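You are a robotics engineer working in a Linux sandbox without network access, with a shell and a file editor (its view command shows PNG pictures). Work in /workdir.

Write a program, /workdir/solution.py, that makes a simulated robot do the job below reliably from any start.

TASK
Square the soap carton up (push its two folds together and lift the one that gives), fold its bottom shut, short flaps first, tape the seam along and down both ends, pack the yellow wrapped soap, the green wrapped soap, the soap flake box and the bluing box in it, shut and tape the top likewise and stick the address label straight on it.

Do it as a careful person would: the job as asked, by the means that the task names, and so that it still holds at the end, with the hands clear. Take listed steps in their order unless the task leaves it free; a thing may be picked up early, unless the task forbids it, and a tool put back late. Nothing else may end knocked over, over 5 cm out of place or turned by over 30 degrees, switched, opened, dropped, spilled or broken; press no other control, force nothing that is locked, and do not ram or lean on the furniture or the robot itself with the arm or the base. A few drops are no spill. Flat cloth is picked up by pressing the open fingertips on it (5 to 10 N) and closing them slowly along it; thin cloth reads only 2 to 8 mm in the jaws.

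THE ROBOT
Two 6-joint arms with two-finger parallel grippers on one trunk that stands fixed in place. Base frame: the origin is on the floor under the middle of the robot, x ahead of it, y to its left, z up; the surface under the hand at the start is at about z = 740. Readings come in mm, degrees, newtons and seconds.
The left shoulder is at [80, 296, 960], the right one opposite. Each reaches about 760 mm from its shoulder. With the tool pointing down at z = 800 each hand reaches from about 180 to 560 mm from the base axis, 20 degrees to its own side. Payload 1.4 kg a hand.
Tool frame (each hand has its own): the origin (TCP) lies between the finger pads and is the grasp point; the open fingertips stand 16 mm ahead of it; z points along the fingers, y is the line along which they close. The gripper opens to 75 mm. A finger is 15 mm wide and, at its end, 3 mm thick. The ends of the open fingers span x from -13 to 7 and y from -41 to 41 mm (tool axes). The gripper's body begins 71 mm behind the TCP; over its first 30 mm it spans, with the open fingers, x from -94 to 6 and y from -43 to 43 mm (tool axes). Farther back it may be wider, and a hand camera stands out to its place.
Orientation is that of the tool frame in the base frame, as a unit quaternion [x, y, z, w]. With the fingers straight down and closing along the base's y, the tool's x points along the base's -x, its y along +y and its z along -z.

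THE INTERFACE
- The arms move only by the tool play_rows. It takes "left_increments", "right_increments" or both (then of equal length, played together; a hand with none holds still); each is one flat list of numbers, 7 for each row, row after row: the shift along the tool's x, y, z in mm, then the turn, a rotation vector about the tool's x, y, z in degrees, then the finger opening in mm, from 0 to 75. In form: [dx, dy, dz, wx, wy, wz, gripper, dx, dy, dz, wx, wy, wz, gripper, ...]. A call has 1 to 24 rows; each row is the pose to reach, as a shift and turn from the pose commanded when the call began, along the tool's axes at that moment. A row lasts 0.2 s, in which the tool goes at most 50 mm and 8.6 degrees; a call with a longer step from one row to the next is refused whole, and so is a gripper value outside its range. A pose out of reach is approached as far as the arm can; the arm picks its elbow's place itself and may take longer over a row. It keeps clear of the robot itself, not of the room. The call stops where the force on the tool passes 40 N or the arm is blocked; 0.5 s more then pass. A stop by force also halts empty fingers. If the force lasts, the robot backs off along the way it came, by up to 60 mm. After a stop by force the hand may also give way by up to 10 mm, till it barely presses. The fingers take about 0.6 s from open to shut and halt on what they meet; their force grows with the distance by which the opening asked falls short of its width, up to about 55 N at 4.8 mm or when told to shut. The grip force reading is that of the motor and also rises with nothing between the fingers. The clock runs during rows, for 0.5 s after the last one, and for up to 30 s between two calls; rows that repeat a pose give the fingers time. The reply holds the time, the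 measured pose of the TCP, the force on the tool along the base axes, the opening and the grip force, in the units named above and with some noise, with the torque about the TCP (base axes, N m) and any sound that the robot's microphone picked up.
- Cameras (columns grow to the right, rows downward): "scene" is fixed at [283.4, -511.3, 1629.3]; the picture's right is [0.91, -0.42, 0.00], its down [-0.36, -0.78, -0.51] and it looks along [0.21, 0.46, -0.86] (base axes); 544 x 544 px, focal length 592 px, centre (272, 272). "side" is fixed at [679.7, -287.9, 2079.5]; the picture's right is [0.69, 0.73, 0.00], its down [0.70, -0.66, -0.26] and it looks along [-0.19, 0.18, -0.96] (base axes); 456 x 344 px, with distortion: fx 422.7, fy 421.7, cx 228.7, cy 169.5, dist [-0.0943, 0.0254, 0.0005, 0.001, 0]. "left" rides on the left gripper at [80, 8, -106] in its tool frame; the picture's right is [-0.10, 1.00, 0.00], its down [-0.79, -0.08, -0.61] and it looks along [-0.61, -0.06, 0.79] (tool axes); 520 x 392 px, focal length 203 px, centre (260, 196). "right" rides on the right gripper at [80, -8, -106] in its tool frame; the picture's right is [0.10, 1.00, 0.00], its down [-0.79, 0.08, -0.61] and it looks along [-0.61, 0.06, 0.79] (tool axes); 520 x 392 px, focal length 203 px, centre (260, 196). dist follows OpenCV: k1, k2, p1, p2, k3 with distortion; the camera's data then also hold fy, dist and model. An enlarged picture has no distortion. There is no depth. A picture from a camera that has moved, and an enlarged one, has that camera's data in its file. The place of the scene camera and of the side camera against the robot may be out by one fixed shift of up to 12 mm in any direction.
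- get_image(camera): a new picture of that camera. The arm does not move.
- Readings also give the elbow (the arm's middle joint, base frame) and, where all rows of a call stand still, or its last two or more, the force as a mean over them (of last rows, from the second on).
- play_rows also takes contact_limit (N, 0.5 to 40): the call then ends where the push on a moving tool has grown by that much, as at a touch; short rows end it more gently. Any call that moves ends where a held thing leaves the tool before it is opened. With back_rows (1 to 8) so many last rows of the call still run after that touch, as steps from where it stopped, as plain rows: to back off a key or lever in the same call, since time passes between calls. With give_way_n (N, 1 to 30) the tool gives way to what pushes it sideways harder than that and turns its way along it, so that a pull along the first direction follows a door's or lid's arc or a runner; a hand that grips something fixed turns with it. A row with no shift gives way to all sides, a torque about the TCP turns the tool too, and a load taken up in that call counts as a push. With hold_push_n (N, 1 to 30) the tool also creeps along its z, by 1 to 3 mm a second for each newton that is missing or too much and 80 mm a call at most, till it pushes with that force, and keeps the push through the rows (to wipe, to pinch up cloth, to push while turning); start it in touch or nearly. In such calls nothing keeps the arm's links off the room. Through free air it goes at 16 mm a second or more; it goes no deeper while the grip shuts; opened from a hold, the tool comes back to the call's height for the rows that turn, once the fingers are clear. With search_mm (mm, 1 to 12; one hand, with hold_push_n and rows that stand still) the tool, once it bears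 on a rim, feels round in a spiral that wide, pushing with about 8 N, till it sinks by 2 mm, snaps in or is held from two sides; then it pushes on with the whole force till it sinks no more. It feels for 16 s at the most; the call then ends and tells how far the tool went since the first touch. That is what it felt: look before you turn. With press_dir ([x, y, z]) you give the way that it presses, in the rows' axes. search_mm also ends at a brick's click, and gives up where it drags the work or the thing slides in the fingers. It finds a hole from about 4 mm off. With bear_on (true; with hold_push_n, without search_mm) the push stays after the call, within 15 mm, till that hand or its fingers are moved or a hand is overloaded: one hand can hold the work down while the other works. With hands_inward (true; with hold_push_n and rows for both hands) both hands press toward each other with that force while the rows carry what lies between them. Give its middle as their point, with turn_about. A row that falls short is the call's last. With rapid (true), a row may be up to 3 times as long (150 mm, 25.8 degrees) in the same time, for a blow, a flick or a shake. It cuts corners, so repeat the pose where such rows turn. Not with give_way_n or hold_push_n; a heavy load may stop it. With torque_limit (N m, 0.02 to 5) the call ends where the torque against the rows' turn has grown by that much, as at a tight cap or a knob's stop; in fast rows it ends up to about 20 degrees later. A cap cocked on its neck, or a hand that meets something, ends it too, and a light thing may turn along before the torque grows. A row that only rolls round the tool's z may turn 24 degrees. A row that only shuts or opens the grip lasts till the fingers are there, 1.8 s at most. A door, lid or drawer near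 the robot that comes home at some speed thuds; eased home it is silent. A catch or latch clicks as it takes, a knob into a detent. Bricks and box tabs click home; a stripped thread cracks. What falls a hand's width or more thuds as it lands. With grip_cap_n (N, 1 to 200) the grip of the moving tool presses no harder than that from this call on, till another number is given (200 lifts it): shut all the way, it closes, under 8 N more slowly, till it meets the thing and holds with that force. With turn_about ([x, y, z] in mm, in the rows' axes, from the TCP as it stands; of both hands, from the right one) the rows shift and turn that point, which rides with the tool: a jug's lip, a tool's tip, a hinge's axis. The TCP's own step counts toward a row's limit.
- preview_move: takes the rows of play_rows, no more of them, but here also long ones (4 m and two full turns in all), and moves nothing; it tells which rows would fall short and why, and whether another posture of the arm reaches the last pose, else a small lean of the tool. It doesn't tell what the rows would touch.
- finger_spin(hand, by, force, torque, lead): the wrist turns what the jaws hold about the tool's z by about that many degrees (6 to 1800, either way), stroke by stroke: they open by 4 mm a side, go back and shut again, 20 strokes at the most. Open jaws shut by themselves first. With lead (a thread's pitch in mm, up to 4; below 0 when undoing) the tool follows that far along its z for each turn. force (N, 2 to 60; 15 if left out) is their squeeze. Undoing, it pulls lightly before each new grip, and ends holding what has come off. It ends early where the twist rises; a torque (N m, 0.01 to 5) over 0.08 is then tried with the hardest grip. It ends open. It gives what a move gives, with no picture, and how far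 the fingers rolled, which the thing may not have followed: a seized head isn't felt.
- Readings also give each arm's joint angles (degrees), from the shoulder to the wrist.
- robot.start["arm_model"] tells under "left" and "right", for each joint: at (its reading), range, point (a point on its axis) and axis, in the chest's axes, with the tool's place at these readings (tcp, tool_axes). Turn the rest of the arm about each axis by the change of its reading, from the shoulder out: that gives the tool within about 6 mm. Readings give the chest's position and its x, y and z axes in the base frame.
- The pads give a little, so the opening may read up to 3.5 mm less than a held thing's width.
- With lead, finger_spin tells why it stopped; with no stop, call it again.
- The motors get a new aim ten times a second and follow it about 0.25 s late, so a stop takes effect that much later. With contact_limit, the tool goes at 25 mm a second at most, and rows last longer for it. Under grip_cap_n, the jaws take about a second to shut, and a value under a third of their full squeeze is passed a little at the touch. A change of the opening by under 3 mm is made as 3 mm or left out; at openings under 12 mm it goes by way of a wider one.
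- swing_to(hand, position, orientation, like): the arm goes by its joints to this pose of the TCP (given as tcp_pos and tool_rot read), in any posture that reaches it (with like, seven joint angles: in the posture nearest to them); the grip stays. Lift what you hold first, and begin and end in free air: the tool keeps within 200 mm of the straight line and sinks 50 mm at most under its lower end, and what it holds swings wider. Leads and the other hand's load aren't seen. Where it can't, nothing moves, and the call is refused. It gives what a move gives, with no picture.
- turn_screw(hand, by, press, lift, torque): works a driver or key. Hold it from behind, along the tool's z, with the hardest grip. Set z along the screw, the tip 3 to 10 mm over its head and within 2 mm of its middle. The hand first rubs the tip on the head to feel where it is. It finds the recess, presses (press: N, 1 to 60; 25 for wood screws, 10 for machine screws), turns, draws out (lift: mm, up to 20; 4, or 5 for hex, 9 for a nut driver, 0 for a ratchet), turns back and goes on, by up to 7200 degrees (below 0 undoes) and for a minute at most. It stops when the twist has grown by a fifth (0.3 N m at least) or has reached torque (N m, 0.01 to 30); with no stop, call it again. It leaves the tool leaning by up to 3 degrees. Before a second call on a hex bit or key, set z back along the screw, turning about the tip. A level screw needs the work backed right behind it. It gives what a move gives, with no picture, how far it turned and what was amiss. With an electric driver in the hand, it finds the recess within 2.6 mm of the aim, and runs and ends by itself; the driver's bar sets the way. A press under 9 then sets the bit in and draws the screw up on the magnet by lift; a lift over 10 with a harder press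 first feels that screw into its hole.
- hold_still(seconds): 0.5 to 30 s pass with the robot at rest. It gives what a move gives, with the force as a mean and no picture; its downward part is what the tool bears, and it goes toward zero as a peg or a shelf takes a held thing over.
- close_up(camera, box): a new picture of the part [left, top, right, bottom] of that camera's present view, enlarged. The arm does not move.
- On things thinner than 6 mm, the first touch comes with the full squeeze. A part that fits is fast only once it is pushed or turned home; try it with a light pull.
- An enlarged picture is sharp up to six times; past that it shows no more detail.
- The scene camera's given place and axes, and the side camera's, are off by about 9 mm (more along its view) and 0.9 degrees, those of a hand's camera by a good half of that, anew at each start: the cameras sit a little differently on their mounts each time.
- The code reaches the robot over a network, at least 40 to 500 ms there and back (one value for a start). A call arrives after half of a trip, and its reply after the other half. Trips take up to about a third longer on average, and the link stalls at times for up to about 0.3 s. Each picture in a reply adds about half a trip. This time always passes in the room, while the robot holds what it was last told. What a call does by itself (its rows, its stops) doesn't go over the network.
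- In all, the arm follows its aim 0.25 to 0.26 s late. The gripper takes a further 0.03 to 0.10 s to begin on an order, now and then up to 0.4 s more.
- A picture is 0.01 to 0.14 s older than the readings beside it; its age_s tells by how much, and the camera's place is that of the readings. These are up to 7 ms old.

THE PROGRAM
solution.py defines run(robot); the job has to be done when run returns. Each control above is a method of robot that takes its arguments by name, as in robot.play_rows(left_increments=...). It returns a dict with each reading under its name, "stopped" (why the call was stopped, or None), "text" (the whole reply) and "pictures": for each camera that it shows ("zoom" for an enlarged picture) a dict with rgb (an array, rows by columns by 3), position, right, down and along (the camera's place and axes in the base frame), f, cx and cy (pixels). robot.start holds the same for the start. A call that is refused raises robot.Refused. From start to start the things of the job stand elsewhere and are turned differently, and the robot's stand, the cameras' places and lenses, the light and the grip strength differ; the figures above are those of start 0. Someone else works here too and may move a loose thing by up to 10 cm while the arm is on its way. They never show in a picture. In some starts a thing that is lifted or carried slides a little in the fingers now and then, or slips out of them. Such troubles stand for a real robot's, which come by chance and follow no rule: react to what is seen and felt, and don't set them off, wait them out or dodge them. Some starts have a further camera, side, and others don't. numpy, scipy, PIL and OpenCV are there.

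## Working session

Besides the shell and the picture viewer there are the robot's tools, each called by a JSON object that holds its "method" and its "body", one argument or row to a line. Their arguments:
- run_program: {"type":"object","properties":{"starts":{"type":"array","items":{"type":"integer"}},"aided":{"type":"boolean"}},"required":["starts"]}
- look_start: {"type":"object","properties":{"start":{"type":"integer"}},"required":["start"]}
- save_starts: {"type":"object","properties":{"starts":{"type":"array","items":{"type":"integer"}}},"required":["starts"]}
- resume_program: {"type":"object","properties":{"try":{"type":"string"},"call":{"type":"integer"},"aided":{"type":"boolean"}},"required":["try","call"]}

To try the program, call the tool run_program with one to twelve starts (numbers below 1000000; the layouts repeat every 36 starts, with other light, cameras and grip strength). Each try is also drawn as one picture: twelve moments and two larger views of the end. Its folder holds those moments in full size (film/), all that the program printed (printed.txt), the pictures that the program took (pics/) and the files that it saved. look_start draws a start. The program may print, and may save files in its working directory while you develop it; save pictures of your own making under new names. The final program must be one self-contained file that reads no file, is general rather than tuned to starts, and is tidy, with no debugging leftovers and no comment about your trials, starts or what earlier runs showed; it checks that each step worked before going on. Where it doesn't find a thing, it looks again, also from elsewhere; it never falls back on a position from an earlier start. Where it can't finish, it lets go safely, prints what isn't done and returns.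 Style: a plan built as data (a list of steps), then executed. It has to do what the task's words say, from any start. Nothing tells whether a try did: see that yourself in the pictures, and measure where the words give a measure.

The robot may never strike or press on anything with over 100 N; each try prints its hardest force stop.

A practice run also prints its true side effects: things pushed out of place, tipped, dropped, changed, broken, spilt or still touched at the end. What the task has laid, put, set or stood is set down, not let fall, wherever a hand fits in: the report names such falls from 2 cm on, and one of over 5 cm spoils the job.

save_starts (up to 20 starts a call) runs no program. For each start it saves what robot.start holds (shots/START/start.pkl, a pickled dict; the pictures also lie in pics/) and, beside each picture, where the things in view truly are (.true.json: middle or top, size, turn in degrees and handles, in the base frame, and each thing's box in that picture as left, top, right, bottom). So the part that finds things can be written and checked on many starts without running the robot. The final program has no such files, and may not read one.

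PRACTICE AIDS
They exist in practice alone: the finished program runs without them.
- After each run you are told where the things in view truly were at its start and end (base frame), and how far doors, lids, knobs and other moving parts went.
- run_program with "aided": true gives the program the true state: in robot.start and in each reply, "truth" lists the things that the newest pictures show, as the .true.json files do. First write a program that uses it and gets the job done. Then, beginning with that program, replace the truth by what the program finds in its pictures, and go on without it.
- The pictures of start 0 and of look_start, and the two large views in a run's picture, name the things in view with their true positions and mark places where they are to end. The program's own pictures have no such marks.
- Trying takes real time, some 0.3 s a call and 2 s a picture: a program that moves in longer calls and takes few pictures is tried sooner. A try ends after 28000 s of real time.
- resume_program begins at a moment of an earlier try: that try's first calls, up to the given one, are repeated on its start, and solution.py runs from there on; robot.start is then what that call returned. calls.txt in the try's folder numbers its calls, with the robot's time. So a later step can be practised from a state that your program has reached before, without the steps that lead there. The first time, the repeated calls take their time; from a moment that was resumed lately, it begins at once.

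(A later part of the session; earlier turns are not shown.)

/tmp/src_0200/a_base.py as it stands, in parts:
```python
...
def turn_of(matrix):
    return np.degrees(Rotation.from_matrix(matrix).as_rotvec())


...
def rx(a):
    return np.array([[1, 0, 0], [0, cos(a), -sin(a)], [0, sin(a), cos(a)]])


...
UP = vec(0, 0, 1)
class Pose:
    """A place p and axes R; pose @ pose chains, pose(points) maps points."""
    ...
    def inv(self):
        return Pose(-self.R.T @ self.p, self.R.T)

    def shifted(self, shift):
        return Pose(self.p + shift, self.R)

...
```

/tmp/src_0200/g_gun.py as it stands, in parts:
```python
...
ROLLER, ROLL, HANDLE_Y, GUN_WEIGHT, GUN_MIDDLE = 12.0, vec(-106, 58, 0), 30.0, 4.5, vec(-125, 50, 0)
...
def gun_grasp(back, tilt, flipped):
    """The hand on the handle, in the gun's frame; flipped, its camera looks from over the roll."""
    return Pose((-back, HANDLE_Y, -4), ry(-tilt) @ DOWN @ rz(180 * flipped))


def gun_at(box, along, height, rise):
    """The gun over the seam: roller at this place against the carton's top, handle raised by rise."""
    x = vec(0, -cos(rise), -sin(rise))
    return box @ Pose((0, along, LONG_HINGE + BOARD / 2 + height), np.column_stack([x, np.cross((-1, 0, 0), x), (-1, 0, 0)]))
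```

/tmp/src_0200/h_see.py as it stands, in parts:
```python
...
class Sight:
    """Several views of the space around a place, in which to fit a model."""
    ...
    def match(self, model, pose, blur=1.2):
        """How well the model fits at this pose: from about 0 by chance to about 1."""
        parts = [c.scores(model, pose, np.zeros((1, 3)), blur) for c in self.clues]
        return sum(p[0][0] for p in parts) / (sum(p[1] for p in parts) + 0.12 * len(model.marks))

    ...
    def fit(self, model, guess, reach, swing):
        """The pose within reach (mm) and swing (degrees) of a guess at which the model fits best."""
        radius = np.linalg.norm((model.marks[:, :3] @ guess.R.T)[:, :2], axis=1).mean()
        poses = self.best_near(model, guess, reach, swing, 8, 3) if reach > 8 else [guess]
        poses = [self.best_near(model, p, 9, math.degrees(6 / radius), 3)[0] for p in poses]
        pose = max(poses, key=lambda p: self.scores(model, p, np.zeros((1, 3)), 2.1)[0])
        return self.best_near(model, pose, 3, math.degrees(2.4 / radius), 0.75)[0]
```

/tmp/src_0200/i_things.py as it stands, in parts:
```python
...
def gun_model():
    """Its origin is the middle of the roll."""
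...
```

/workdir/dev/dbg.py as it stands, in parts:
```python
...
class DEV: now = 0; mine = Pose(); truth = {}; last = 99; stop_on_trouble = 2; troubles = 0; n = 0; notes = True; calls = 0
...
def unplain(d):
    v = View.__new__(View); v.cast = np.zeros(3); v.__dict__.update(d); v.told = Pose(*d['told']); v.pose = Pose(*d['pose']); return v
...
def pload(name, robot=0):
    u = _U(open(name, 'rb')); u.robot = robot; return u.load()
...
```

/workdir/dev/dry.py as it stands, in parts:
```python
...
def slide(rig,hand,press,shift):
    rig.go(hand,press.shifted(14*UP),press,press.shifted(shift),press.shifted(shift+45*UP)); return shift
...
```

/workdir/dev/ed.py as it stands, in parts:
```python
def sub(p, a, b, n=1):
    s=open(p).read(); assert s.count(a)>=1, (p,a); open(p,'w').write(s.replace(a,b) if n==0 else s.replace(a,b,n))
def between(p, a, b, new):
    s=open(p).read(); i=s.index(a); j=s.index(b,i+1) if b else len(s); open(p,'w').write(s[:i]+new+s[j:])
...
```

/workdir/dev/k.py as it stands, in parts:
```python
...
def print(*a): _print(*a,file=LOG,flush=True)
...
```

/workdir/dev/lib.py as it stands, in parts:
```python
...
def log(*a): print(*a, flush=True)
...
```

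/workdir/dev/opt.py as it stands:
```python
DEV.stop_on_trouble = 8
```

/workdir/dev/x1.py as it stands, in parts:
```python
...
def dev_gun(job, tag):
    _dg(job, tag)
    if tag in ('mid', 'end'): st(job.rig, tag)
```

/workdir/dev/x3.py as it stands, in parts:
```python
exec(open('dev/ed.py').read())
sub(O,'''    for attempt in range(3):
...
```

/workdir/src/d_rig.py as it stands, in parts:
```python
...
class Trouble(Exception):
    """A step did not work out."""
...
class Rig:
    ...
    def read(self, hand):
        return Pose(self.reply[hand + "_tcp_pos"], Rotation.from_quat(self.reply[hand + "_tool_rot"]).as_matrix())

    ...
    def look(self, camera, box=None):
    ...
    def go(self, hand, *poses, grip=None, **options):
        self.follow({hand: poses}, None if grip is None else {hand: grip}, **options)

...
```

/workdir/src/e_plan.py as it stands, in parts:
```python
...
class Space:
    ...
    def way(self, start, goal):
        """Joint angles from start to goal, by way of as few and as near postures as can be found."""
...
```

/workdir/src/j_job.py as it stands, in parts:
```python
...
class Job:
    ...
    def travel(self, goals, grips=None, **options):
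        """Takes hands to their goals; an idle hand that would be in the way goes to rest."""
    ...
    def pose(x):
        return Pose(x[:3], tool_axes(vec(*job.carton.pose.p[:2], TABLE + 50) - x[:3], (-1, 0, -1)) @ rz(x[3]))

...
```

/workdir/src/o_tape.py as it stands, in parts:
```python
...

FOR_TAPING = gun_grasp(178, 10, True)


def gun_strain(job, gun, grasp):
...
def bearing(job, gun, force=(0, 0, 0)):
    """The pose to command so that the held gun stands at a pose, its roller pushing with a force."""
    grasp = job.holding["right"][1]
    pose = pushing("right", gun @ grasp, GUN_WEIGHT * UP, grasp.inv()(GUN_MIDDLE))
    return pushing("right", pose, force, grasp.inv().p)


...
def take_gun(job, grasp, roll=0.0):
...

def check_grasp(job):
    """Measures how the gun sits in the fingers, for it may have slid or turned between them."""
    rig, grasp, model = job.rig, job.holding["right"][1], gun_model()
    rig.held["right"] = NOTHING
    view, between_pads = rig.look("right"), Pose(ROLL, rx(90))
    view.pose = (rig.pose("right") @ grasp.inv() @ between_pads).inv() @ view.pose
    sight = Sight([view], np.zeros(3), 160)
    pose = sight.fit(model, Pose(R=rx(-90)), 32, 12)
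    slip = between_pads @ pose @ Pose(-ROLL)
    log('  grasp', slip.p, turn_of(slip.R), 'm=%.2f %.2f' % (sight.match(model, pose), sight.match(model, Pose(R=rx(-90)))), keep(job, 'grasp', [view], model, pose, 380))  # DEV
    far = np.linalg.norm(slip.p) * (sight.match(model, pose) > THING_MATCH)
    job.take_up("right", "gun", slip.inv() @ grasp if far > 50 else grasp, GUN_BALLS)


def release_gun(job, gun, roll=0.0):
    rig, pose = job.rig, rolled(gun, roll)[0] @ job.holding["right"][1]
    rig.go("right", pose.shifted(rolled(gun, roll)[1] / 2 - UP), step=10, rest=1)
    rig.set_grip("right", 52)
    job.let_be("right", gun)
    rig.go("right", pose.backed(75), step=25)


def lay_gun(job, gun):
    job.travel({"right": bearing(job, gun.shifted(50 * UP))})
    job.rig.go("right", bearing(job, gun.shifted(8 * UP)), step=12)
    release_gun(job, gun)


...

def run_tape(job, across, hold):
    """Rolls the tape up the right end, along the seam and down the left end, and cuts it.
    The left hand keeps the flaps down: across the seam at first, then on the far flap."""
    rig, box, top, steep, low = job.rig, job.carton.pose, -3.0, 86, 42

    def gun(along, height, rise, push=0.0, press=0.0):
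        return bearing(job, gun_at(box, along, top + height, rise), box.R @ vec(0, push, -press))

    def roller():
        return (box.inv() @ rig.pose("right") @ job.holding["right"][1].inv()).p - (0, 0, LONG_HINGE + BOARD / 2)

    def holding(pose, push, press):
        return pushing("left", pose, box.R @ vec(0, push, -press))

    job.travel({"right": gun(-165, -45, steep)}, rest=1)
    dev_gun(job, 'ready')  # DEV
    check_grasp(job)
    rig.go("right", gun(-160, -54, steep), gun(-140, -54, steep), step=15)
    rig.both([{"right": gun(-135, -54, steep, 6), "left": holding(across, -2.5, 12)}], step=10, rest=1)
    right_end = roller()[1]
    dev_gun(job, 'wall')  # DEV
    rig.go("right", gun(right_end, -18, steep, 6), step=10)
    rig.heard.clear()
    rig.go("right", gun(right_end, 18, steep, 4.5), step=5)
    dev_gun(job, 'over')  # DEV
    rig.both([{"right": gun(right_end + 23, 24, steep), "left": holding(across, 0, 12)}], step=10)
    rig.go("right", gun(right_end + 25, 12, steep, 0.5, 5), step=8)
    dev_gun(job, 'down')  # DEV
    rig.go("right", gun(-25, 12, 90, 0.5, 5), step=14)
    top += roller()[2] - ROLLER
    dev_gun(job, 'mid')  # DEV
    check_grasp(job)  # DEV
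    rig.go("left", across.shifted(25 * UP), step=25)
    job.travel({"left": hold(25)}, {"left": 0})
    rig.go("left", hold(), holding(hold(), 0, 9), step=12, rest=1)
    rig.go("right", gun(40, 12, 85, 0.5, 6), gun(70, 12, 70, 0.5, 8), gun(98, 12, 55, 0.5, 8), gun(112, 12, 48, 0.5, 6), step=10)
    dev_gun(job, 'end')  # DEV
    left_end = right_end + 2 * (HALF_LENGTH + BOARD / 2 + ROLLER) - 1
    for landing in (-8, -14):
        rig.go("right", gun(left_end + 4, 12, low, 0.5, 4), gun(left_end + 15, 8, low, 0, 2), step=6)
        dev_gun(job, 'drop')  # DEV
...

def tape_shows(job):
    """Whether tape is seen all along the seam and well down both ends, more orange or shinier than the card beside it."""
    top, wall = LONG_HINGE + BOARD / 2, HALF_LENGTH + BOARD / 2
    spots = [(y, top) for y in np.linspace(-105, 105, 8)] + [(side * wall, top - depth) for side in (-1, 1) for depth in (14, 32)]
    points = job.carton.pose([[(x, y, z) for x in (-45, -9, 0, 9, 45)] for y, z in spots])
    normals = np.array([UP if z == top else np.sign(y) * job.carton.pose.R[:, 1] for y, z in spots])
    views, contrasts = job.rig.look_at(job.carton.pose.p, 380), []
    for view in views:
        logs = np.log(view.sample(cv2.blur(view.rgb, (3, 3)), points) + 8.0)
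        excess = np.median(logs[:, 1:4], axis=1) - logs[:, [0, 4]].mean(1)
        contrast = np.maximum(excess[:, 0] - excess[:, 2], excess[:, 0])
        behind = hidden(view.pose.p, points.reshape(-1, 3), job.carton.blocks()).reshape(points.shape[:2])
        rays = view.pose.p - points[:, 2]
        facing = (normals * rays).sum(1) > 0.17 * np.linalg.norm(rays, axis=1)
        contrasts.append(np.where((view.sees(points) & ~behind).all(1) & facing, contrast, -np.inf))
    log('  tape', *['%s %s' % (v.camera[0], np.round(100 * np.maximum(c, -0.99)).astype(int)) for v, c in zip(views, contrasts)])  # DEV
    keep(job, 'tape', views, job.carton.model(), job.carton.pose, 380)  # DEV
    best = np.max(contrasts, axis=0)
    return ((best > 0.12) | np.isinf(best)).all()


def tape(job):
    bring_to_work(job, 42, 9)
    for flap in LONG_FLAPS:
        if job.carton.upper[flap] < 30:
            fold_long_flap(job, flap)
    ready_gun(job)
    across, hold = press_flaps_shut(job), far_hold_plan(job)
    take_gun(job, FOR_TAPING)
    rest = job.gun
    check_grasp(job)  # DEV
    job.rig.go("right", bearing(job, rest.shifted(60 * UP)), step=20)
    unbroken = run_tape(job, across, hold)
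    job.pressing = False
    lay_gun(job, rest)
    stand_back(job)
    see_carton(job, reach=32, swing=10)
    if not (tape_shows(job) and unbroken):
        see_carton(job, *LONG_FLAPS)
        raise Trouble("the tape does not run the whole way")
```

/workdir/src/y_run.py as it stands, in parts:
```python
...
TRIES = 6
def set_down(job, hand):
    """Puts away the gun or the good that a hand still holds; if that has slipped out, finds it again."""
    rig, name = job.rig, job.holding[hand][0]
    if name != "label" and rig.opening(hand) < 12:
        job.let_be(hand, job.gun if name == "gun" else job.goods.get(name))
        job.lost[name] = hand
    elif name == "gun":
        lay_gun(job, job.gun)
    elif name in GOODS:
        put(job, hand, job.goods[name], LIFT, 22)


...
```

View /workdir/dev/t.png

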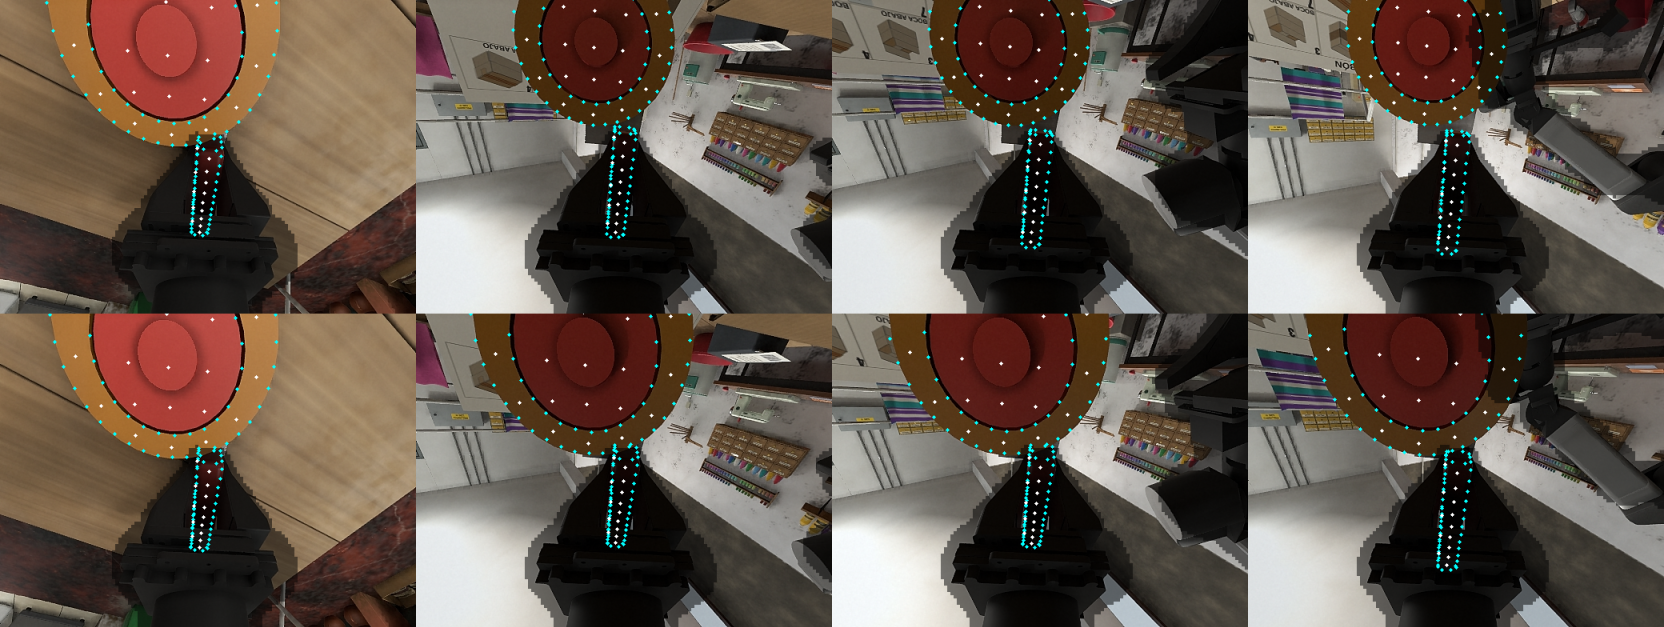

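```bash
cd /workdir; cat > /tmp/e.py <<'E'
exec(open('dev/ed.py').read())
between(O,'def check_grasp(','def release_gun(','')
sub(O,"    check_grasp(job)  # DEV\n","",0)
sub(O,'''    job.travel({"right": gun(-165, -45, steep)}, rest=1)
    dev_gun(job, 'ready')  # DEV
    check_grasp(job)
''','')
sub(O,'def run_tape(','''def roll_in_hand(job):
    """Where the hand's camera sees the roll: along the handle and along the fingers, the ways in which the gun can slide."""
    view, model = job.rig.look("right"), gun_model()
    view.pose = (job.rig.pose("right") @ job.holding["right"][1].inv() @ Pose(ROLL, rx(90))).inv() @ view.pose
    view.free = np.ones_like(view.free)
    return Sight([view], np.zeros(3), 160).fit(model, Pose(R=rx(-90)), 32, 6).p[:2]


def aim_gun(job):
    """Takes the gun to the carton's right end, and takes it anew if it slides in the fingers on the way."""
    for attempt in range(3):
        take_gun(job, FOR_TAPING)
        seated = roll_in_hand(job)
        job.rig.go("right", bearing(job, job.gun.shifted(60 * UP)), step=20)
        job.travel({"right": bearing(job, gun_at(job.carton.pose, -165, -48, STEEP))}, rest=1)
        dev_gun(job, 'ready')  # DEV
        slid = roll_in_hand(job) - seated
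        log('  grasp', seated, slid)  # DEV
        if np.linalg.norm(slid * (1, 0.5)) < 5.5 + 3 * attempt:
            return
        lay_gun(job, job.gun)
    raise Trouble("the tape gun keeps sliding in the fingers")


def run_tape(''')
sub(O,'''    rig, box, top, steep, low = job.rig, job.carton.pose, -3.0, 86, 42
''','''    rig, box, top = job.rig, job.carton.pose, -3.0
''')
s=open(O).read(); i=s.index('def run_tape'); j=s.index('def tape_shows')
import re
body=re.sub(r'\blow\b','LOW',re.sub(r'\bsteep\b','STEEP',s[i:j])); open(O,'w').write(s[:i]+body+s[j:])
sub(O,'FOR_TAPING = gun_grasp(178, 10, True)\n','FOR_TAPING = gun_grasp(178, 10, True)\nSTEEP, LOW = 86, 42\n')
sub(O,'''    take_gun(job, FOR_TAPING)
    rest = job.gun
    job.rig.go("right", bearing(job, rest.shifted(60 * UP)), step=20)
''','''    aim_gun(job)
''')
sub(O,'    lay_gun(job, rest)\n','    lay_gun(job, job.gun)\n')
E
python3 /tmp/e.py; grep -n "\bLOW\b\|STEEP" src/*.py | grep -v o_tape; sed -n '/^def tape(/,$p' src/o_tape.py; python3 - <<'E'
exec(open('/workdir/dev/lib.py').read())
for f in sorted(glob.glob('runs/079_start175/*grasp.pkl')):
    d=pload(f); v=unplain(d['views'][0]); v.free=np.ones_like(v.free); t=time.time()
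    S=Sight([v],np.zeros(3),160); p=S.fit(gun_model(),Pose(R=rx(-90)),32,6); print(f[-16:],p.p,turn_of(p.R@rx(90)),S.match(gun_model(),p),time.time()-t)
E
```

```text
def tape(job):
    bring_to_work(job, 42, 9)
    for flap in LONG_FLAPS:
        if job.carton.upper[flap] < 30:
            fold_long_flap(job, flap)
    ready_gun(job)
    across, hold = press_flaps_shut(job), far_hold_plan(job)
    aim_gun(job)
    unbroken = run_tape(job, across, hold)
    job.pressing = False
    lay_gun(job, job.gun)
    stand_back(job)
    see_carton(job, reach=32, swing=10)
    if not (tape_shows(job) and unbroken):
        see_carton(job, *LONG_FLAPS)
        raise Trouble("the tape does not run the whole way")
/v1148_grasp.pkl [4.5 2.2 0. ] [ 0.   0.  -0.9] 0.6492912254871254 0.9117276668548584
/v1160_grasp.pkl [  4.2 -38.    0. ] [ 0.  -0.  -5.5] 0.5470188583431629 0.8836922645568848
/v1176_grasp.pkl [  4.2 -36.5   0. ] [ 0.  -0.  -5.5] 0.5661027673984045 1.0812959671020508
/v1214_grasp.pkl [-0.8  0.   0. ] [ 0.  -0.  -3.5] 0.5428002713835841 0.8075838088989258
/v1300_grasp.pkl [3.8 0.8 0. ] [ 0.   0.  -4.4] 0.6471091058474309 0.7780025005340576
/v1312_grasp.pkl [ 3.  -5.8  0. ] [ 0.  -0.  -2.4] 0.5633352936461266 0.718303918838501
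/v1328_grasp.pkl [ 3. -5.  0.] [-0.   0.  -1.6] 0.5456779282333525 0.7300717830657959
/v1366_grasp.pkl [ 3. -5.  0.] [-0.   0.  -1.6] 0.4864368141105104 0.8244709968566895
```

```bash
cd /workdir; ./mk dev/opt.py; export OMP_NUM_THREADS=1 OPENBLAS_NUM_THREADS=1
Q=1 timeout 500 python3 dev/dry.py 0 2>&1 | tail -15
```

```text
04:26:48
layout 0 sim 372 s, 56 pics, cpu 36 s* y g s b 
   make room: {'l~feeder': 1}
```

{"method": "run_program", "body": {
  "starts": [180,181,184,187,189,190,191,192,193,194,195,196],
  "aided": true
}}

```text
start 180: the program ran to its end; ended at 1217 s after 660 calls; force stops 0; side effects: none; picture: runs/080_start180/film.png
truly, at the start (base frame, mm): soap carton middle [400.0, -65.0, 742.0], turned -90.0 degrees; wrapped soap middle [345.0, 318.0, 759.0], turned -5.0 degrees; soap carton inside top [355.0, -65.0, 828.0], turned -90.0 degrees; wrapped soap middle [252.0, 228.0, 759.0], turned -19.0 degrees; soap flake box middle [425.0, 140.0, 759.0], turned 0.0 degrees; bluing box middle [449.0, 272.0, 756.0], turned -96.0 degrees; address label middle [545.0, 195.0, 815.0], turned -90.0 degrees; soap carton left bottom flap middle [310.0, -30.0, 749.0], turned to 0.0 degrees (shut 90.0, open 0.0); soap carton front bottom flap middle [306.0, -65.0, 742.0], turned to 0.0 degrees (shut 90.0, open 0.0); soap carton left wall middle [400.0, -30.0, 749.0], turned to 2.0 degrees (shut 90.0, open 0.0); soap carton back bottom flap middle [306.0, -235.0, 752.0], turned to 0.0 degrees (shut 90.0, open 0.0); soap carton back wall middle [400.0, -235.0, 752.0], turned to 178.0 degrees (shut 90.0, open 0.0); soap carton left top flap middle [490.0, -30.0, 749.0], turned to 0.0 degrees (shut 90.0, open 0.0); soap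 carton front top flap middle [494.0, -65.0, 742.0], turned to 0.0 degrees (shut 90.0, open 0.0); soap carton right bottom flap middle [310.0, -270.0, 745.0], turned to -0.0 degrees (shut 90.0, open 0.0); soap carton right wall middle [400.0, -270.0, 745.0], turned to 2.0 degrees (shut 90.0, open 0.0)
truly, at the end (base frame, mm): soap carton middle [478.0, -142.0, 792.0], turned -53.0 degrees; wrapped soap middle [445.0, -188.0, 765.0], turned 125.0 degrees; soap carton inside top [408.0, -193.0, 748.0], turned -53.0 degrees; wrapped soap middle [384.0, -227.0, 765.0], turned 124.0 degrees; soap flake box middle [444.0, -185.0, 803.0], turned 125.0 degrees; bluing box middle [386.0, -227.0, 800.0], turned -53.0 degrees; address label middle [377.0, -216.0, 845.0], turned -143.0 degrees; soap carton back wall middle [338.0, -245.0, 792.0], turned to 90.1 degrees (shut 90.0, open 0.0); soap carton back top flap middle [373.0, -219.0, 843.0], turned to 90.2 degrees (shut 90.0, open 0.0); soap carton right top flap middle [455.0, -256.0, 839.0], turned to 89.9 degrees (shut 90.0, open 0.0); soap carton back bottom flap middle [373.0, -219.0, 742.0], turned to 90.0 degrees (shut 90.0, open 0.0); soap carton left top flap middle [360.0, -129.0, 828.0], turned to 105.1 degrees (shut 90.0, open 0.0); red tape gun middle [409.0, -488.0, 769.0], turned 9.0 degrees; soap carton right wall middle [481.0, -291.0, 792.0], turned to 89.9 degrees (shut 90.0, open 0.0); soap carton front top flap middle [443.0, -167.0, 843.0], turned to 90.2 degrees (shut 90.0, open 0.0); soap carton left wall middle [335.0, -96.0, 792.0], turned to 89.9 degrees (shut 90.0, open 0.0)
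truly, parts that move: soap carton left bottom flap turns from 90 (shut) to 0 (open) degrees: 0 at the start, 0 to 172 on the way, 98.2 at the end; soap carton front bottom flap turns from 90 (shut) to 0 (open) degrees: 0 at the start, -0.2 to 91 on the way, 90 at the end; soap carton left wall turns from 90 (shut) to 0 (open) degrees: 2 at the start, 2 to 135 on the way, 89.9 at the end; soap carton back bottom flap turns from 90 (shut) to 0 (open) degrees: 0 at the start, 0 to 91 on the way, 90 at the end; soap carton back wall turns from 90 (shut) to 0 (open) degrees: 178 at the start, 45 to 178 on the way, 90.1 at the end; soap carton left top flap turns from 90 (shut) to 0 (open) degrees: 0 at the start, 0 to 172 on the way, 105.1 at the end; soap carton front top flap turns from 90 (shut) to 0 (open) degrees: 0 at the start, -0.4 to 90.3 on the way, 90.2 at the end; soap carton right bottom flap turns from 90 (shut) to 0 (open) degrees: -0 at the start, -0 to 172 on the way, 89.7 at the end
The carton is packed, taped and labelled.

start 181: the program ran to its end; ended at 1244 s after 689 calls; force stops 0; side effects: none; picture: runs/080_start181/film.png
truly, at the start (base frame, mm): soap carton middle [448.0, -150.0, 742.0], turned -84.0 degrees; wrapped soap middle [374.0, 199.0, 759.0], turned -93.0 degrees; soap carton inside top [404.0, -155.0, 828.0], turned -84.0 degrees; wrapped soap middle [598.0, 207.0, 759.0], turned 152.0 degrees; soap flake box middle [429.0, 49.0, 759.0], turned -112.0 degrees; bluing box middle [529.0, 54.0, 756.0], turned 117.0 degrees; address label middle [630.0, 73.0, 815.0], turned -95.0 degrees; soap carton left bottom flap middle [355.0, -125.0, 749.0], turned to 0.0 degrees (shut 90.0, open 0.0); soap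 carton front bottom flap middle [355.0, -160.0, 742.0], turned to 0.0 degrees (shut 90.0, open 0.0); soap carton left wall middle [445.0, -115.0, 749.0], turned to 2.0 degrees (shut 90.0, open 0.0); soap carton back bottom flap middle [374.0, -329.0, 752.0], turned to 0.0 degrees (shut 90.0, open 0.0); soap carton left top flap middle [534.0, -105.0, 749.0], turned to 0.0 degrees (shut 90.0, open 0.0); soap carton back wall middle [467.0, -319.0, 752.0], turned to 178.0 degrees (shut 90.0, open 0.0); soap carton front top flap middle [542.0, -140.0, 742.0], turned to 0.0 degrees (shut 90.0, open 0.0); soap carton back top flap middle [560.0, -308.0, 752.0], turned to 0.0 degrees (shut 90.0, open 0.0)
truly, at the end (base frame, mm): soap carton middle [505.0, -129.0, 792.0], turned -54.0 degrees; wrapped soap middle [476.0, -177.0, 765.0], turned -53.0 degrees; soap carton inside top [435.0, -181.0, 748.0], turned -54.0 degrees; wrapped soap middle [422.0, -216.0, 765.0], turned -56.0 degrees; soap flake box middle [474.0, -171.0, 803.0], turned 126.0 degrees; bluing box middle [419.0, -217.0, 800.0], turned -53.0 degrees; address label middle [400.0, -205.0, 846.0], turned -144.0 degrees; soap carton back wall middle [368.0, -236.0, 792.0], turned to 91.9 degrees (shut 90.0, open 0.0); soap carton back top flap middle [403.0, -211.0, 843.0], turned to 90.2 degrees (shut 90.0, open 0.0); soap carton right top flap middle [481.0, -247.0, 839.0], turned to 89.9 degrees (shut 90.0, open 0.0); soap carton back bottom flap middle [403.0, -211.0, 742.0], turned to 90.0 degrees (shut 90.0, open 0.0); soap carton left top flap middle [390.0, -117.0, 828.0], turned to 104.8 degrees (shut 90.0, open 0.0); soap carton right wall middle [508.0, -281.0, 792.0], turned to 88.1 degrees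 (shut 90.0, open 0.0); soap carton front top flap middle [470.0, -155.0, 843.0], turned to 90.1 degrees (shut 90.0, open 0.0); soap carton left wall middle [364.0, -85.0, 792.0], turned to 88.1 degrees (shut 90.0, open 0.0); soap carton left bottom flap middle [391.0, -118.0, 751.0], turned to 97.6 degrees (shut 90.0, open 0.0)
truly, parts that move: soap carton left bottom flap turns from 90 (shut) to 0 (open) degrees: 0 at the start, 0 to 172 on the way, 97.6 at the end; soap carton front bottom flap turns from 90 (shut) to 0 (open) degrees: 0 at the start, -1.5 to 90.6 on the way, 90 at the end; soap carton left wall turns from 90 (shut) to 0 (open) degrees: 2 at the start, 2 to 134.4 on the way, 88.1 at the end; soap carton back bottom flap turns from 90 (shut) to 0 (open) degrees: 0 at the start, -1.4 to 90.6 on the way, 90 at the end; soap carton left top flap turns from 90 (shut) to 0 (open) degrees: 0 at the start, 0 to 172 on the way, 104.8 at the end; soap carton back wall turns from 90 (shut) to 0 (open) degrees: 178 at the start, 45.6 to 178 on the way, 91.9 at the end; soap carton front top flap turns from 90 (shut) to 0 (open) degrees: 0 at the start, -1.5 to 90.2 on the way, 90.1 at the end; soap carton back top flap turns from 90 (shut) to 0 (open) degrees: 0 at the start, -0.6 to 90.3 on the way, 90.2 at the end
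The carton is packed, taped and labelled.

start 184: the program ran to its end; ended at 268 s after 159 calls; force stops 0; side effects: none; picture: runs/080_start184/film.png
truly, at the start (base frame, mm): soap carton middle [467.0, -282.0, 742.0], turned -104.0 degrees; wrapped soap middle [413.0, 116.0, 759.0], turned -110.0 degrees; soap carton inside top [424.0, -271.0, 828.0], turned -104.0 degrees; wrapped soap middle [374.0, 16.0, 759.0], turned -169.0 degrees; soap flake box middle [605.0, -86.0, 759.0], turned -107.0 degrees; bluing box middle [490.0, -41.0, 756.0], turned -126.0 degrees; address label middle [560.0, 103.0, 815.0], turned -59.0 degrees; soap carton left bottom flap middle [389.0, -226.0, 749.0], turned to 0.0 degrees (shut 90.0, open 0.0); soap carton front bottom flap middle [376.0, -259.0, 742.0], turned to 0.0 degrees (shut 90.0, open 0.0); soap carton back bottom flap middle [334.0, -424.0, 752.0], turned to 0.0 degrees (shut 90.0, open 0.0); soap carton left wall middle [476.0, -248.0, 749.0], turned to 2.0 degrees (shut 90.0, open 0.0); soap carton back wall middle [425.0, -447.0, 752.0], turned to 178.0 degrees (shut 90.0, open 0.0); soap carton left top flap middle [563.0, -271.0, 749.0], turned to 0.0 degrees (shut 90.0, open 0.0); soap carton front top flap middle [558.0, -306.0, 742.0], turned to 0.0 degrees (shut 90.0, open 0.0); soap carton back top flap middle [516.0, -470.0, 752.0], turned to 0.0 degrees (shut 90.0, open 0.0); label feeder middle [582.0, 117.0, 777.0], turned -59.0 degrees
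truly, at the end (base frame, mm): soap carton middle [400.0, -232.0, 742.0], turned -88.0 degrees; wrapped soap middle [413.0, 116.0, 759.0], turned -110.0 degrees; soap carton inside top [356.0, -234.0, 828.0], turned -88.0 degrees; wrapped soap middle [357.0, 200.0, 759.0], turned 79.0 degrees; soap flake box middle [539.0, -16.0, 759.0], turned -107.0 degrees; bluing box middle [449.0, 211.0, 756.0], turned -161.0 degrees; address label middle [560.0, 103.0, 815.0], turned -59.0 degrees; soap carton back bottom flap middle [313.0, -406.0, 752.0], turned to 0.0 degrees (shut 90.0, open 0.0); soap carton front bottom flap middle [307.0, -236.0, 742.0], turned to 0.1 degrees (shut 90.0, open 0.0); soap carton back wall middle [407.0, -402.0, 752.0], turned to 178.0 degrees (shut 90.0, open 0.0); soap carton left bottom flap middle [309.0, -201.0, 749.0], turned to 0.0 degrees (shut 90.0, open 0.0); soap carton left wall middle [399.0, -197.0, 749.0], turned to 2.0 degrees (shut 90.0, open 0.0); soap carton back top flap middle [501.0, -399.0, 752.0], turned to 0.0 degrees (shut 90.0, open 0.0); soap carton front top flap middle [494.0, -229.0, 742.0], turned to 0.0 degrees (shut 90.0, open 0.0); soap carton left top flap middle [489.0, -194.0, 749.0], turned to 0.0 degrees (shut 90.0, open 0.0); label feeder middle [582.0, 117.0, 777.0], turned -59.0 degrees
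truly, parts that move: soap carton left bottom flap turns from 90 (shut) to 0 (open) degrees: 0 at the start, 0 to 0 on the way, 0 at the end; soap carton front bottom flap turns from 90 (shut) to 0 (open) degrees: 0 at the start, 0 to 0.1 on the way, 0.1 at the end; soap carton back bottom flap turns from 90 (shut) to 0 (open) degrees: 0 at the start, 0 to 0 on the way, 0 at the end; soap carton left wall turns from 90 (shut) to 0 (open) degrees: 2 at the start, 2 to 2 on the way, 2 at the end; soap carton back wall turns from 90 (shut) to 0 (open) degrees: 178 at the start, 178 to 178 on the way, 178 at the end; soap carton left top flap turns from 90 (shut) to 0 (open) degrees: 0 at the start, 0 to 0 on the way, 0 at the end; soap carton front top flap turns from 90 (shut) to 0 (open) degrees: 0 at the start, 0 to 0 on the way, 0 at the end; soap carton back top flap turns from 90 (shut) to 0 (open) degrees: 0 at the start, 0 to 0 on the way, 0 at the end
make room: the fingers missed the bluing box
bring the goods within reach: no free place for the soap flake box
bring the goods within reach: no free place for the soap flake box
bring the goods within reach: no free place for the soap flake box
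bring the goods within reach: no free place for the soap flake box
bring the goods within reach: no free place for the soap flake box
bring the goods within reach: no free place for the soap flake box
Not done: bring the goods within reach; square the carton up; turn it bottom up; fold the bottom's short flaps; set the carton in its place; fold the bottom's far long flap; fold the bottom's near long flap; tape the bottom; turn it upright; pack the yellow wrapped soap; pack the green wrapped soap; pack the soap flake box; pack the bluing box; set the packed carton in its place; fold the top's short flaps; fold the top's far long flap; fold the top's near long flap; tape the top; put the tape gun back; stick the label on; check the label

start 187: the program ran to its end; ended at 1501 s after 710 calls; force stops 0; side effects: none; picture: runs/080_start187/film.png
truly, at the start (base frame, mm): soap carton middle [367.0, -94.0, 742.0], turned -91.0 degrees; wrapped soap middle [325.0, 135.0, 759.0], turned 41.0 degrees; soap carton inside top [323.0, -93.0, 828.0], turned -91.0 degrees; wrapped soap middle [496.0, 246.0, 759.0], turned -30.0 degrees; soap flake box middle [499.0, 103.0, 759.0], turned 35.0 degrees; bluing box middle [317.0, 284.0, 756.0], turned -174.0 degrees; address label middle [635.0, 187.0, 815.0], turned -94.0 degrees; soap carton left bottom flap middle [278.0, -58.0, 749.0], turned to 0.0 degrees (shut 90.0, open 0.0); soap carton left wall middle [368.0, -59.0, 749.0], turned to 2.0 degrees (shut 90.0, open 0.0); soap carton front bottom flap middle [273.0, -93.0, 742.0], turned to 0.0 degrees (shut 90.0, open 0.0); soap carton left top flap middle [458.0, -60.0, 749.0], turned to 0.0 degrees (shut 90.0, open 0.0); soap carton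 front top flap middle [461.0, -95.0, 742.0], turned to 0.0 degrees (shut 90.0, open 0.0); soap carton back wall middle [365.0, -264.0, 752.0], turned to 178.0 degrees (shut 90.0, open 0.0); soap carton back bottom flap middle [271.0, -263.0, 752.0], turned to 0.0 degrees (shut 90.0, open 0.0); soap carton right bottom flap middle [275.0, -298.0, 745.0], turned to -0.0 degrees (shut 90.0, open 0.0); soap carton right wall middle [365.0, -299.0, 745.0], turned to 2.0 degrees (shut 90.0, open 0.0)
truly, at the end (base frame, mm): soap carton middle [500.0, -136.0, 792.0], turned -57.0 degrees; wrapped soap middle [468.0, -181.0, 765.0], turned 125.0 degrees; wrapped soap middle [409.0, -219.0, 765.0], turned 124.0 degrees; soap flake box middle [470.0, -181.0, 803.0], turned 122.0 degrees; bluing box middle [411.0, -219.0, 800.0], turned -55.0 degrees; address label middle [395.0, -218.0, 845.0], turned -147.0 degrees; soap carton back wall middle [358.0, -237.0, 792.0], turned to 92.3 degrees (shut 90.0, open 0.0); soap carton back top flap middle [394.0, -213.0, 843.0], turned to 90.1 degrees (shut 90.0, open 0.0); soap carton right top flap middle [470.0, -253.0, 839.0], turned to 89.8 degrees (shut 90.0, open 0.0); soap carton back bottom flap middle [394.0, -213.0, 742.0], turned to 90.0 degrees (shut 90.0, open 0.0); soap carton right wall middle [495.0, -289.0, 792.0], turned to 87.7 degrees (shut 90.0, open 0.0); soap carton left top flap middle [386.0, -119.0, 828.0], turned to 105.2 degrees (shut 90.0, open 0.0); soap carton front top flap middle [463.0, -160.0, 843.0], turned to 89.9 degrees (shut 90.0, open 0.0); soap carton left wall middle [362.0, -85.0, 792.0], turned to 87.7 degrees (shut 90.0, open 0.0); soap carton left bottom flap middle [387.0, -119.0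, 752.0], turned to 98.5 degrees (shut 90.0, open 0.0); red tape gun middle [519.0, -464.0, 769.0], turned 19.0 degrees
truly, parts that move: soap carton left bottom flap turns from 90 (shut) to 0 (open) degrees: 0 at the start, 0 to 172 on the way, 98.5 at the end; soap carton left wall turns from 90 (shut) to 0 (open) degrees: 2 at the start, 2 to 135 on the way, 87.7 at the end; soap carton front bottom flap turns from 90 (shut) to 0 (open) degrees: 0 at the start, 0 to 91 on the way, 90 at the end; soap carton left top flap turns from 90 (shut) to 0 (open) degrees: 0 at the start, 0 to 172 on the way, 105.2 at the end; soap carton front top flap turns from 90 (shut) to 0 (open) degrees: 0 at the start, -4.3 to 89.9 on the way, 89.9 at the end; soap carton back wall turns from 90 (shut) to 0 (open) degrees: 178 at the start, 45 to 178 on the way, 92.3 at the end; soap carton back bottom flap turns from 90 (shut) to 0 (open) degrees: 0 at the start, 0 to 90.6 on the way, 90 at the end; soap carton right bottom flap turns from 90 (shut) to 0 (open) degrees: -0 at the start, -0 to 172 on the way, 89.7 at the end
tape the bottom: the carton is not to be seen as it should stand
The carton is packed, taped and labelled.

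start 189: the program ran to its end; ended at 1260 s after 717 calls; force stops 0; side effects: none; picture: runs/080_start189/film.png
truly, at the start (base frame, mm): soap carton middle [456.0, -147.0, 742.0], turned -94.0 degrees; wrapped soap middle [289.0, 44.0, 759.0], turned 93.0 degrees; soap carton inside top [411.0, -144.0, 828.0], turned -94.0 degrees; wrapped soap middle [386.0, 210.0, 759.0], turned -83.0 degrees; soap flake box middle [418.0, 79.0, 759.0], turned -52.0 degrees; bluing box middle [492.0, 260.0, 756.0], turned -152.0 degrees; address label middle [605.0, 70.0, 815.0], turned -85.0 degrees; soap carton front bottom flap middle [362.0, -141.0, 742.0], turned to 0.0 degrees (shut 90.0, open 0.0); soap carton left bottom flap middle [368.0, -106.0, 749.0], turned to 0.0 degrees (shut 90.0, open 0.0); soap carton left wall middle [458.0, -112.0, 749.0], turned to 2.0 degrees (shut 90.0, open 0.0); soap carton back bottom flap middle [351.0, -310.0, 752.0], turned to 0.0 degrees (shut 90.0, open 0.0); soap carton back wall middle [445.0, -316.0, 752.0], turned to 178.0 degrees (shut 90.0, open 0.0); soap carton right bottom flap middle [353.0, -346.0, 745.0], turned to -0.0 degrees (shut 90.0, open 0.0); soap carton right wall middle [443.0, -352.0, 745.0], turned to 2.0 degrees (shut 90.0, open 0.0); soap carton left top flap middle [548.0, -117.0, 749.0], turned to 0.0 degrees (shut 90.0, open 0.0); soap carton front top flap middle [549.0, -153.0, 742.0], turned to 0.0 degrees (shut 90.0, open 0.0)
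truly, at the end (base frame, mm): soap carton middle [485.0, -133.0, 792.0], turned -55.0 degrees; wrapped soap middle [454.0, -180.0, 765.0], turned -54.0 degrees; soap carton inside top [415.0, -183.0, 748.0], turned -55.0 degrees; wrapped soap middle [394.0, -221.0, 765.0], turned -55.0 degrees; soap flake box middle [457.0, -175.0, 803.0], turned 124.0 degrees; bluing box middle [397.0, -216.0, 800.0], turned -53.0 degrees; address label middle [383.0, -209.0, 845.0], turned -144.0 degrees; soap carton back wall middle [346.0, -237.0, 792.0], turned to 91.5 degrees (shut 90.0, open 0.0); soap carton back top flap middle [382.0, -212.0, 843.0], turned to 90.2 degrees (shut 90.0, open 0.0); soap carton right top flap middle [461.0, -249.0, 839.0], turned to 89.9 degrees (shut 90.0, open 0.0); soap carton back bottom flap middle [382.0, -212.0, 742.0], turned to 90.0 degrees (shut 90.0, open 0.0); soap carton left top flap middle [370.0, -119.0, 828.0], turned to 104.7 degrees (shut 90.0, open 0.0); soap carton right wall middle [486.0, -284.0, 792.0], turned to 88.5 degrees (shut 90.0, open 0.0); soap carton front top flap middle [450.0, -158.0, 843.0], turned to 90.2 degrees (shut 90.0, open 0.0); soap carton left wall middle [345.0, -85.0, 792.0], turned to 88.5 degrees (shut 90.0, open 0.0); soap carton left bottom flap middle [371.0, -120.0, 752.0], turned to 98.3 degrees (shut 90.0, open 0.0)
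truly, parts that move: soap carton front bottom flap turns from 90 (shut) to 0 (open) degrees: 0 at the start, -0.3 to 90.7 on the way, 90 at the end; soap carton left bottom flap turns from 90 (shut) to 0 (open) degrees: 0 at the start, 0 to 172 on the way, 98.3 at the end; soap carton left wall turns from 90 (shut) to 0 (open) degrees: 2 at the start, 2 to 135 on the way, 88.5 at the end; soap carton back bottom flap turns from 90 (shut) to 0 (open) degrees: 0 at the start, -0.5 to 90.7 on the way, 90 at the end; soap carton back wall turns from 90 (shut) to 0 (open) degrees: 178 at the start, 45 to 178 on the way, 91.5 at the end; soap carton right bottom flap turns from 90 (shut) to 0 (open) degrees: -0 at the start, -0 to 172 on the way, 89.7 at the end; soap carton right wall turns from 90 (shut) to 0 (open) degrees: 2 at the start, 2 to 135 on the way, 88.5 at the end; soap carton left top flap turns from 90 (shut) to 0 (open) degrees: 0 at the start, 0 to 172 on the way, 104.7 at the end
tape the top: the tape does not run the whole way
The carton is packed, taped and labelled.

start 190: the program ran to its end; ended at 1183 s after 726 calls; force stops 0; side effects: none; picture: runs/080_start190/film.png
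truly, at the start (base frame, mm): soap carton middle [408.0, -214.0, 742.0], turned -79.0 degrees; wrapped soap middle [333.0, 8.0, 759.0], turned 3.0 degrees; soap carton inside top [364.0, -223.0, 828.0], turned -79.0 degrees; wrapped soap middle [439.0, 243.0, 759.0], turned -163.0 degrees; soap flake box middle [377.0, 78.0, 759.0], turned -2.0 degrees; bluing box middle [494.0, 135.0, 756.0], turned -26.0 degrees; address label middle [616.0, 109.0, 815.0], turned -69.0 degrees; soap carton left bottom flap middle [313.0, -197.0, 749.0], turned to 0.0 degrees (shut 90.0, open 0.0); soap carton front bottom flap middle [316.0, -233.0, 742.0], turned to 0.0 degrees (shut 90.0, open 0.0); soap carton left wall middle [401.0, -180.0, 749.0], turned to 2.0 degrees (shut 90.0, open 0.0); soap carton left top flap middle [489.0, -162.0, 749.0], turned to 0.0 degrees (shut 90.0, open 0.0); soap carton front top flap middle [500.0, -195.0, 742.0], turned to 0.0 degrees (shut 90.0, open 0.0); soap carton back bottom flap middle [350.0, -399.0, 752.0], turned to 0.0 degrees (shut 90.0, open 0.0); soap carton back wall middle [442.0, -381.0, 752.0], turned to 178.0 degrees (shut 90.0, open 0.0); soap carton right bottom flap middle [360.0, -433.0, 745.0], turned to -0.0 degrees (shut 90.0, open 0.0); soap carton right wall middle [449.0, -415.0, 745.0], turned to 2.0 degrees (shut 90.0, open 0.0)
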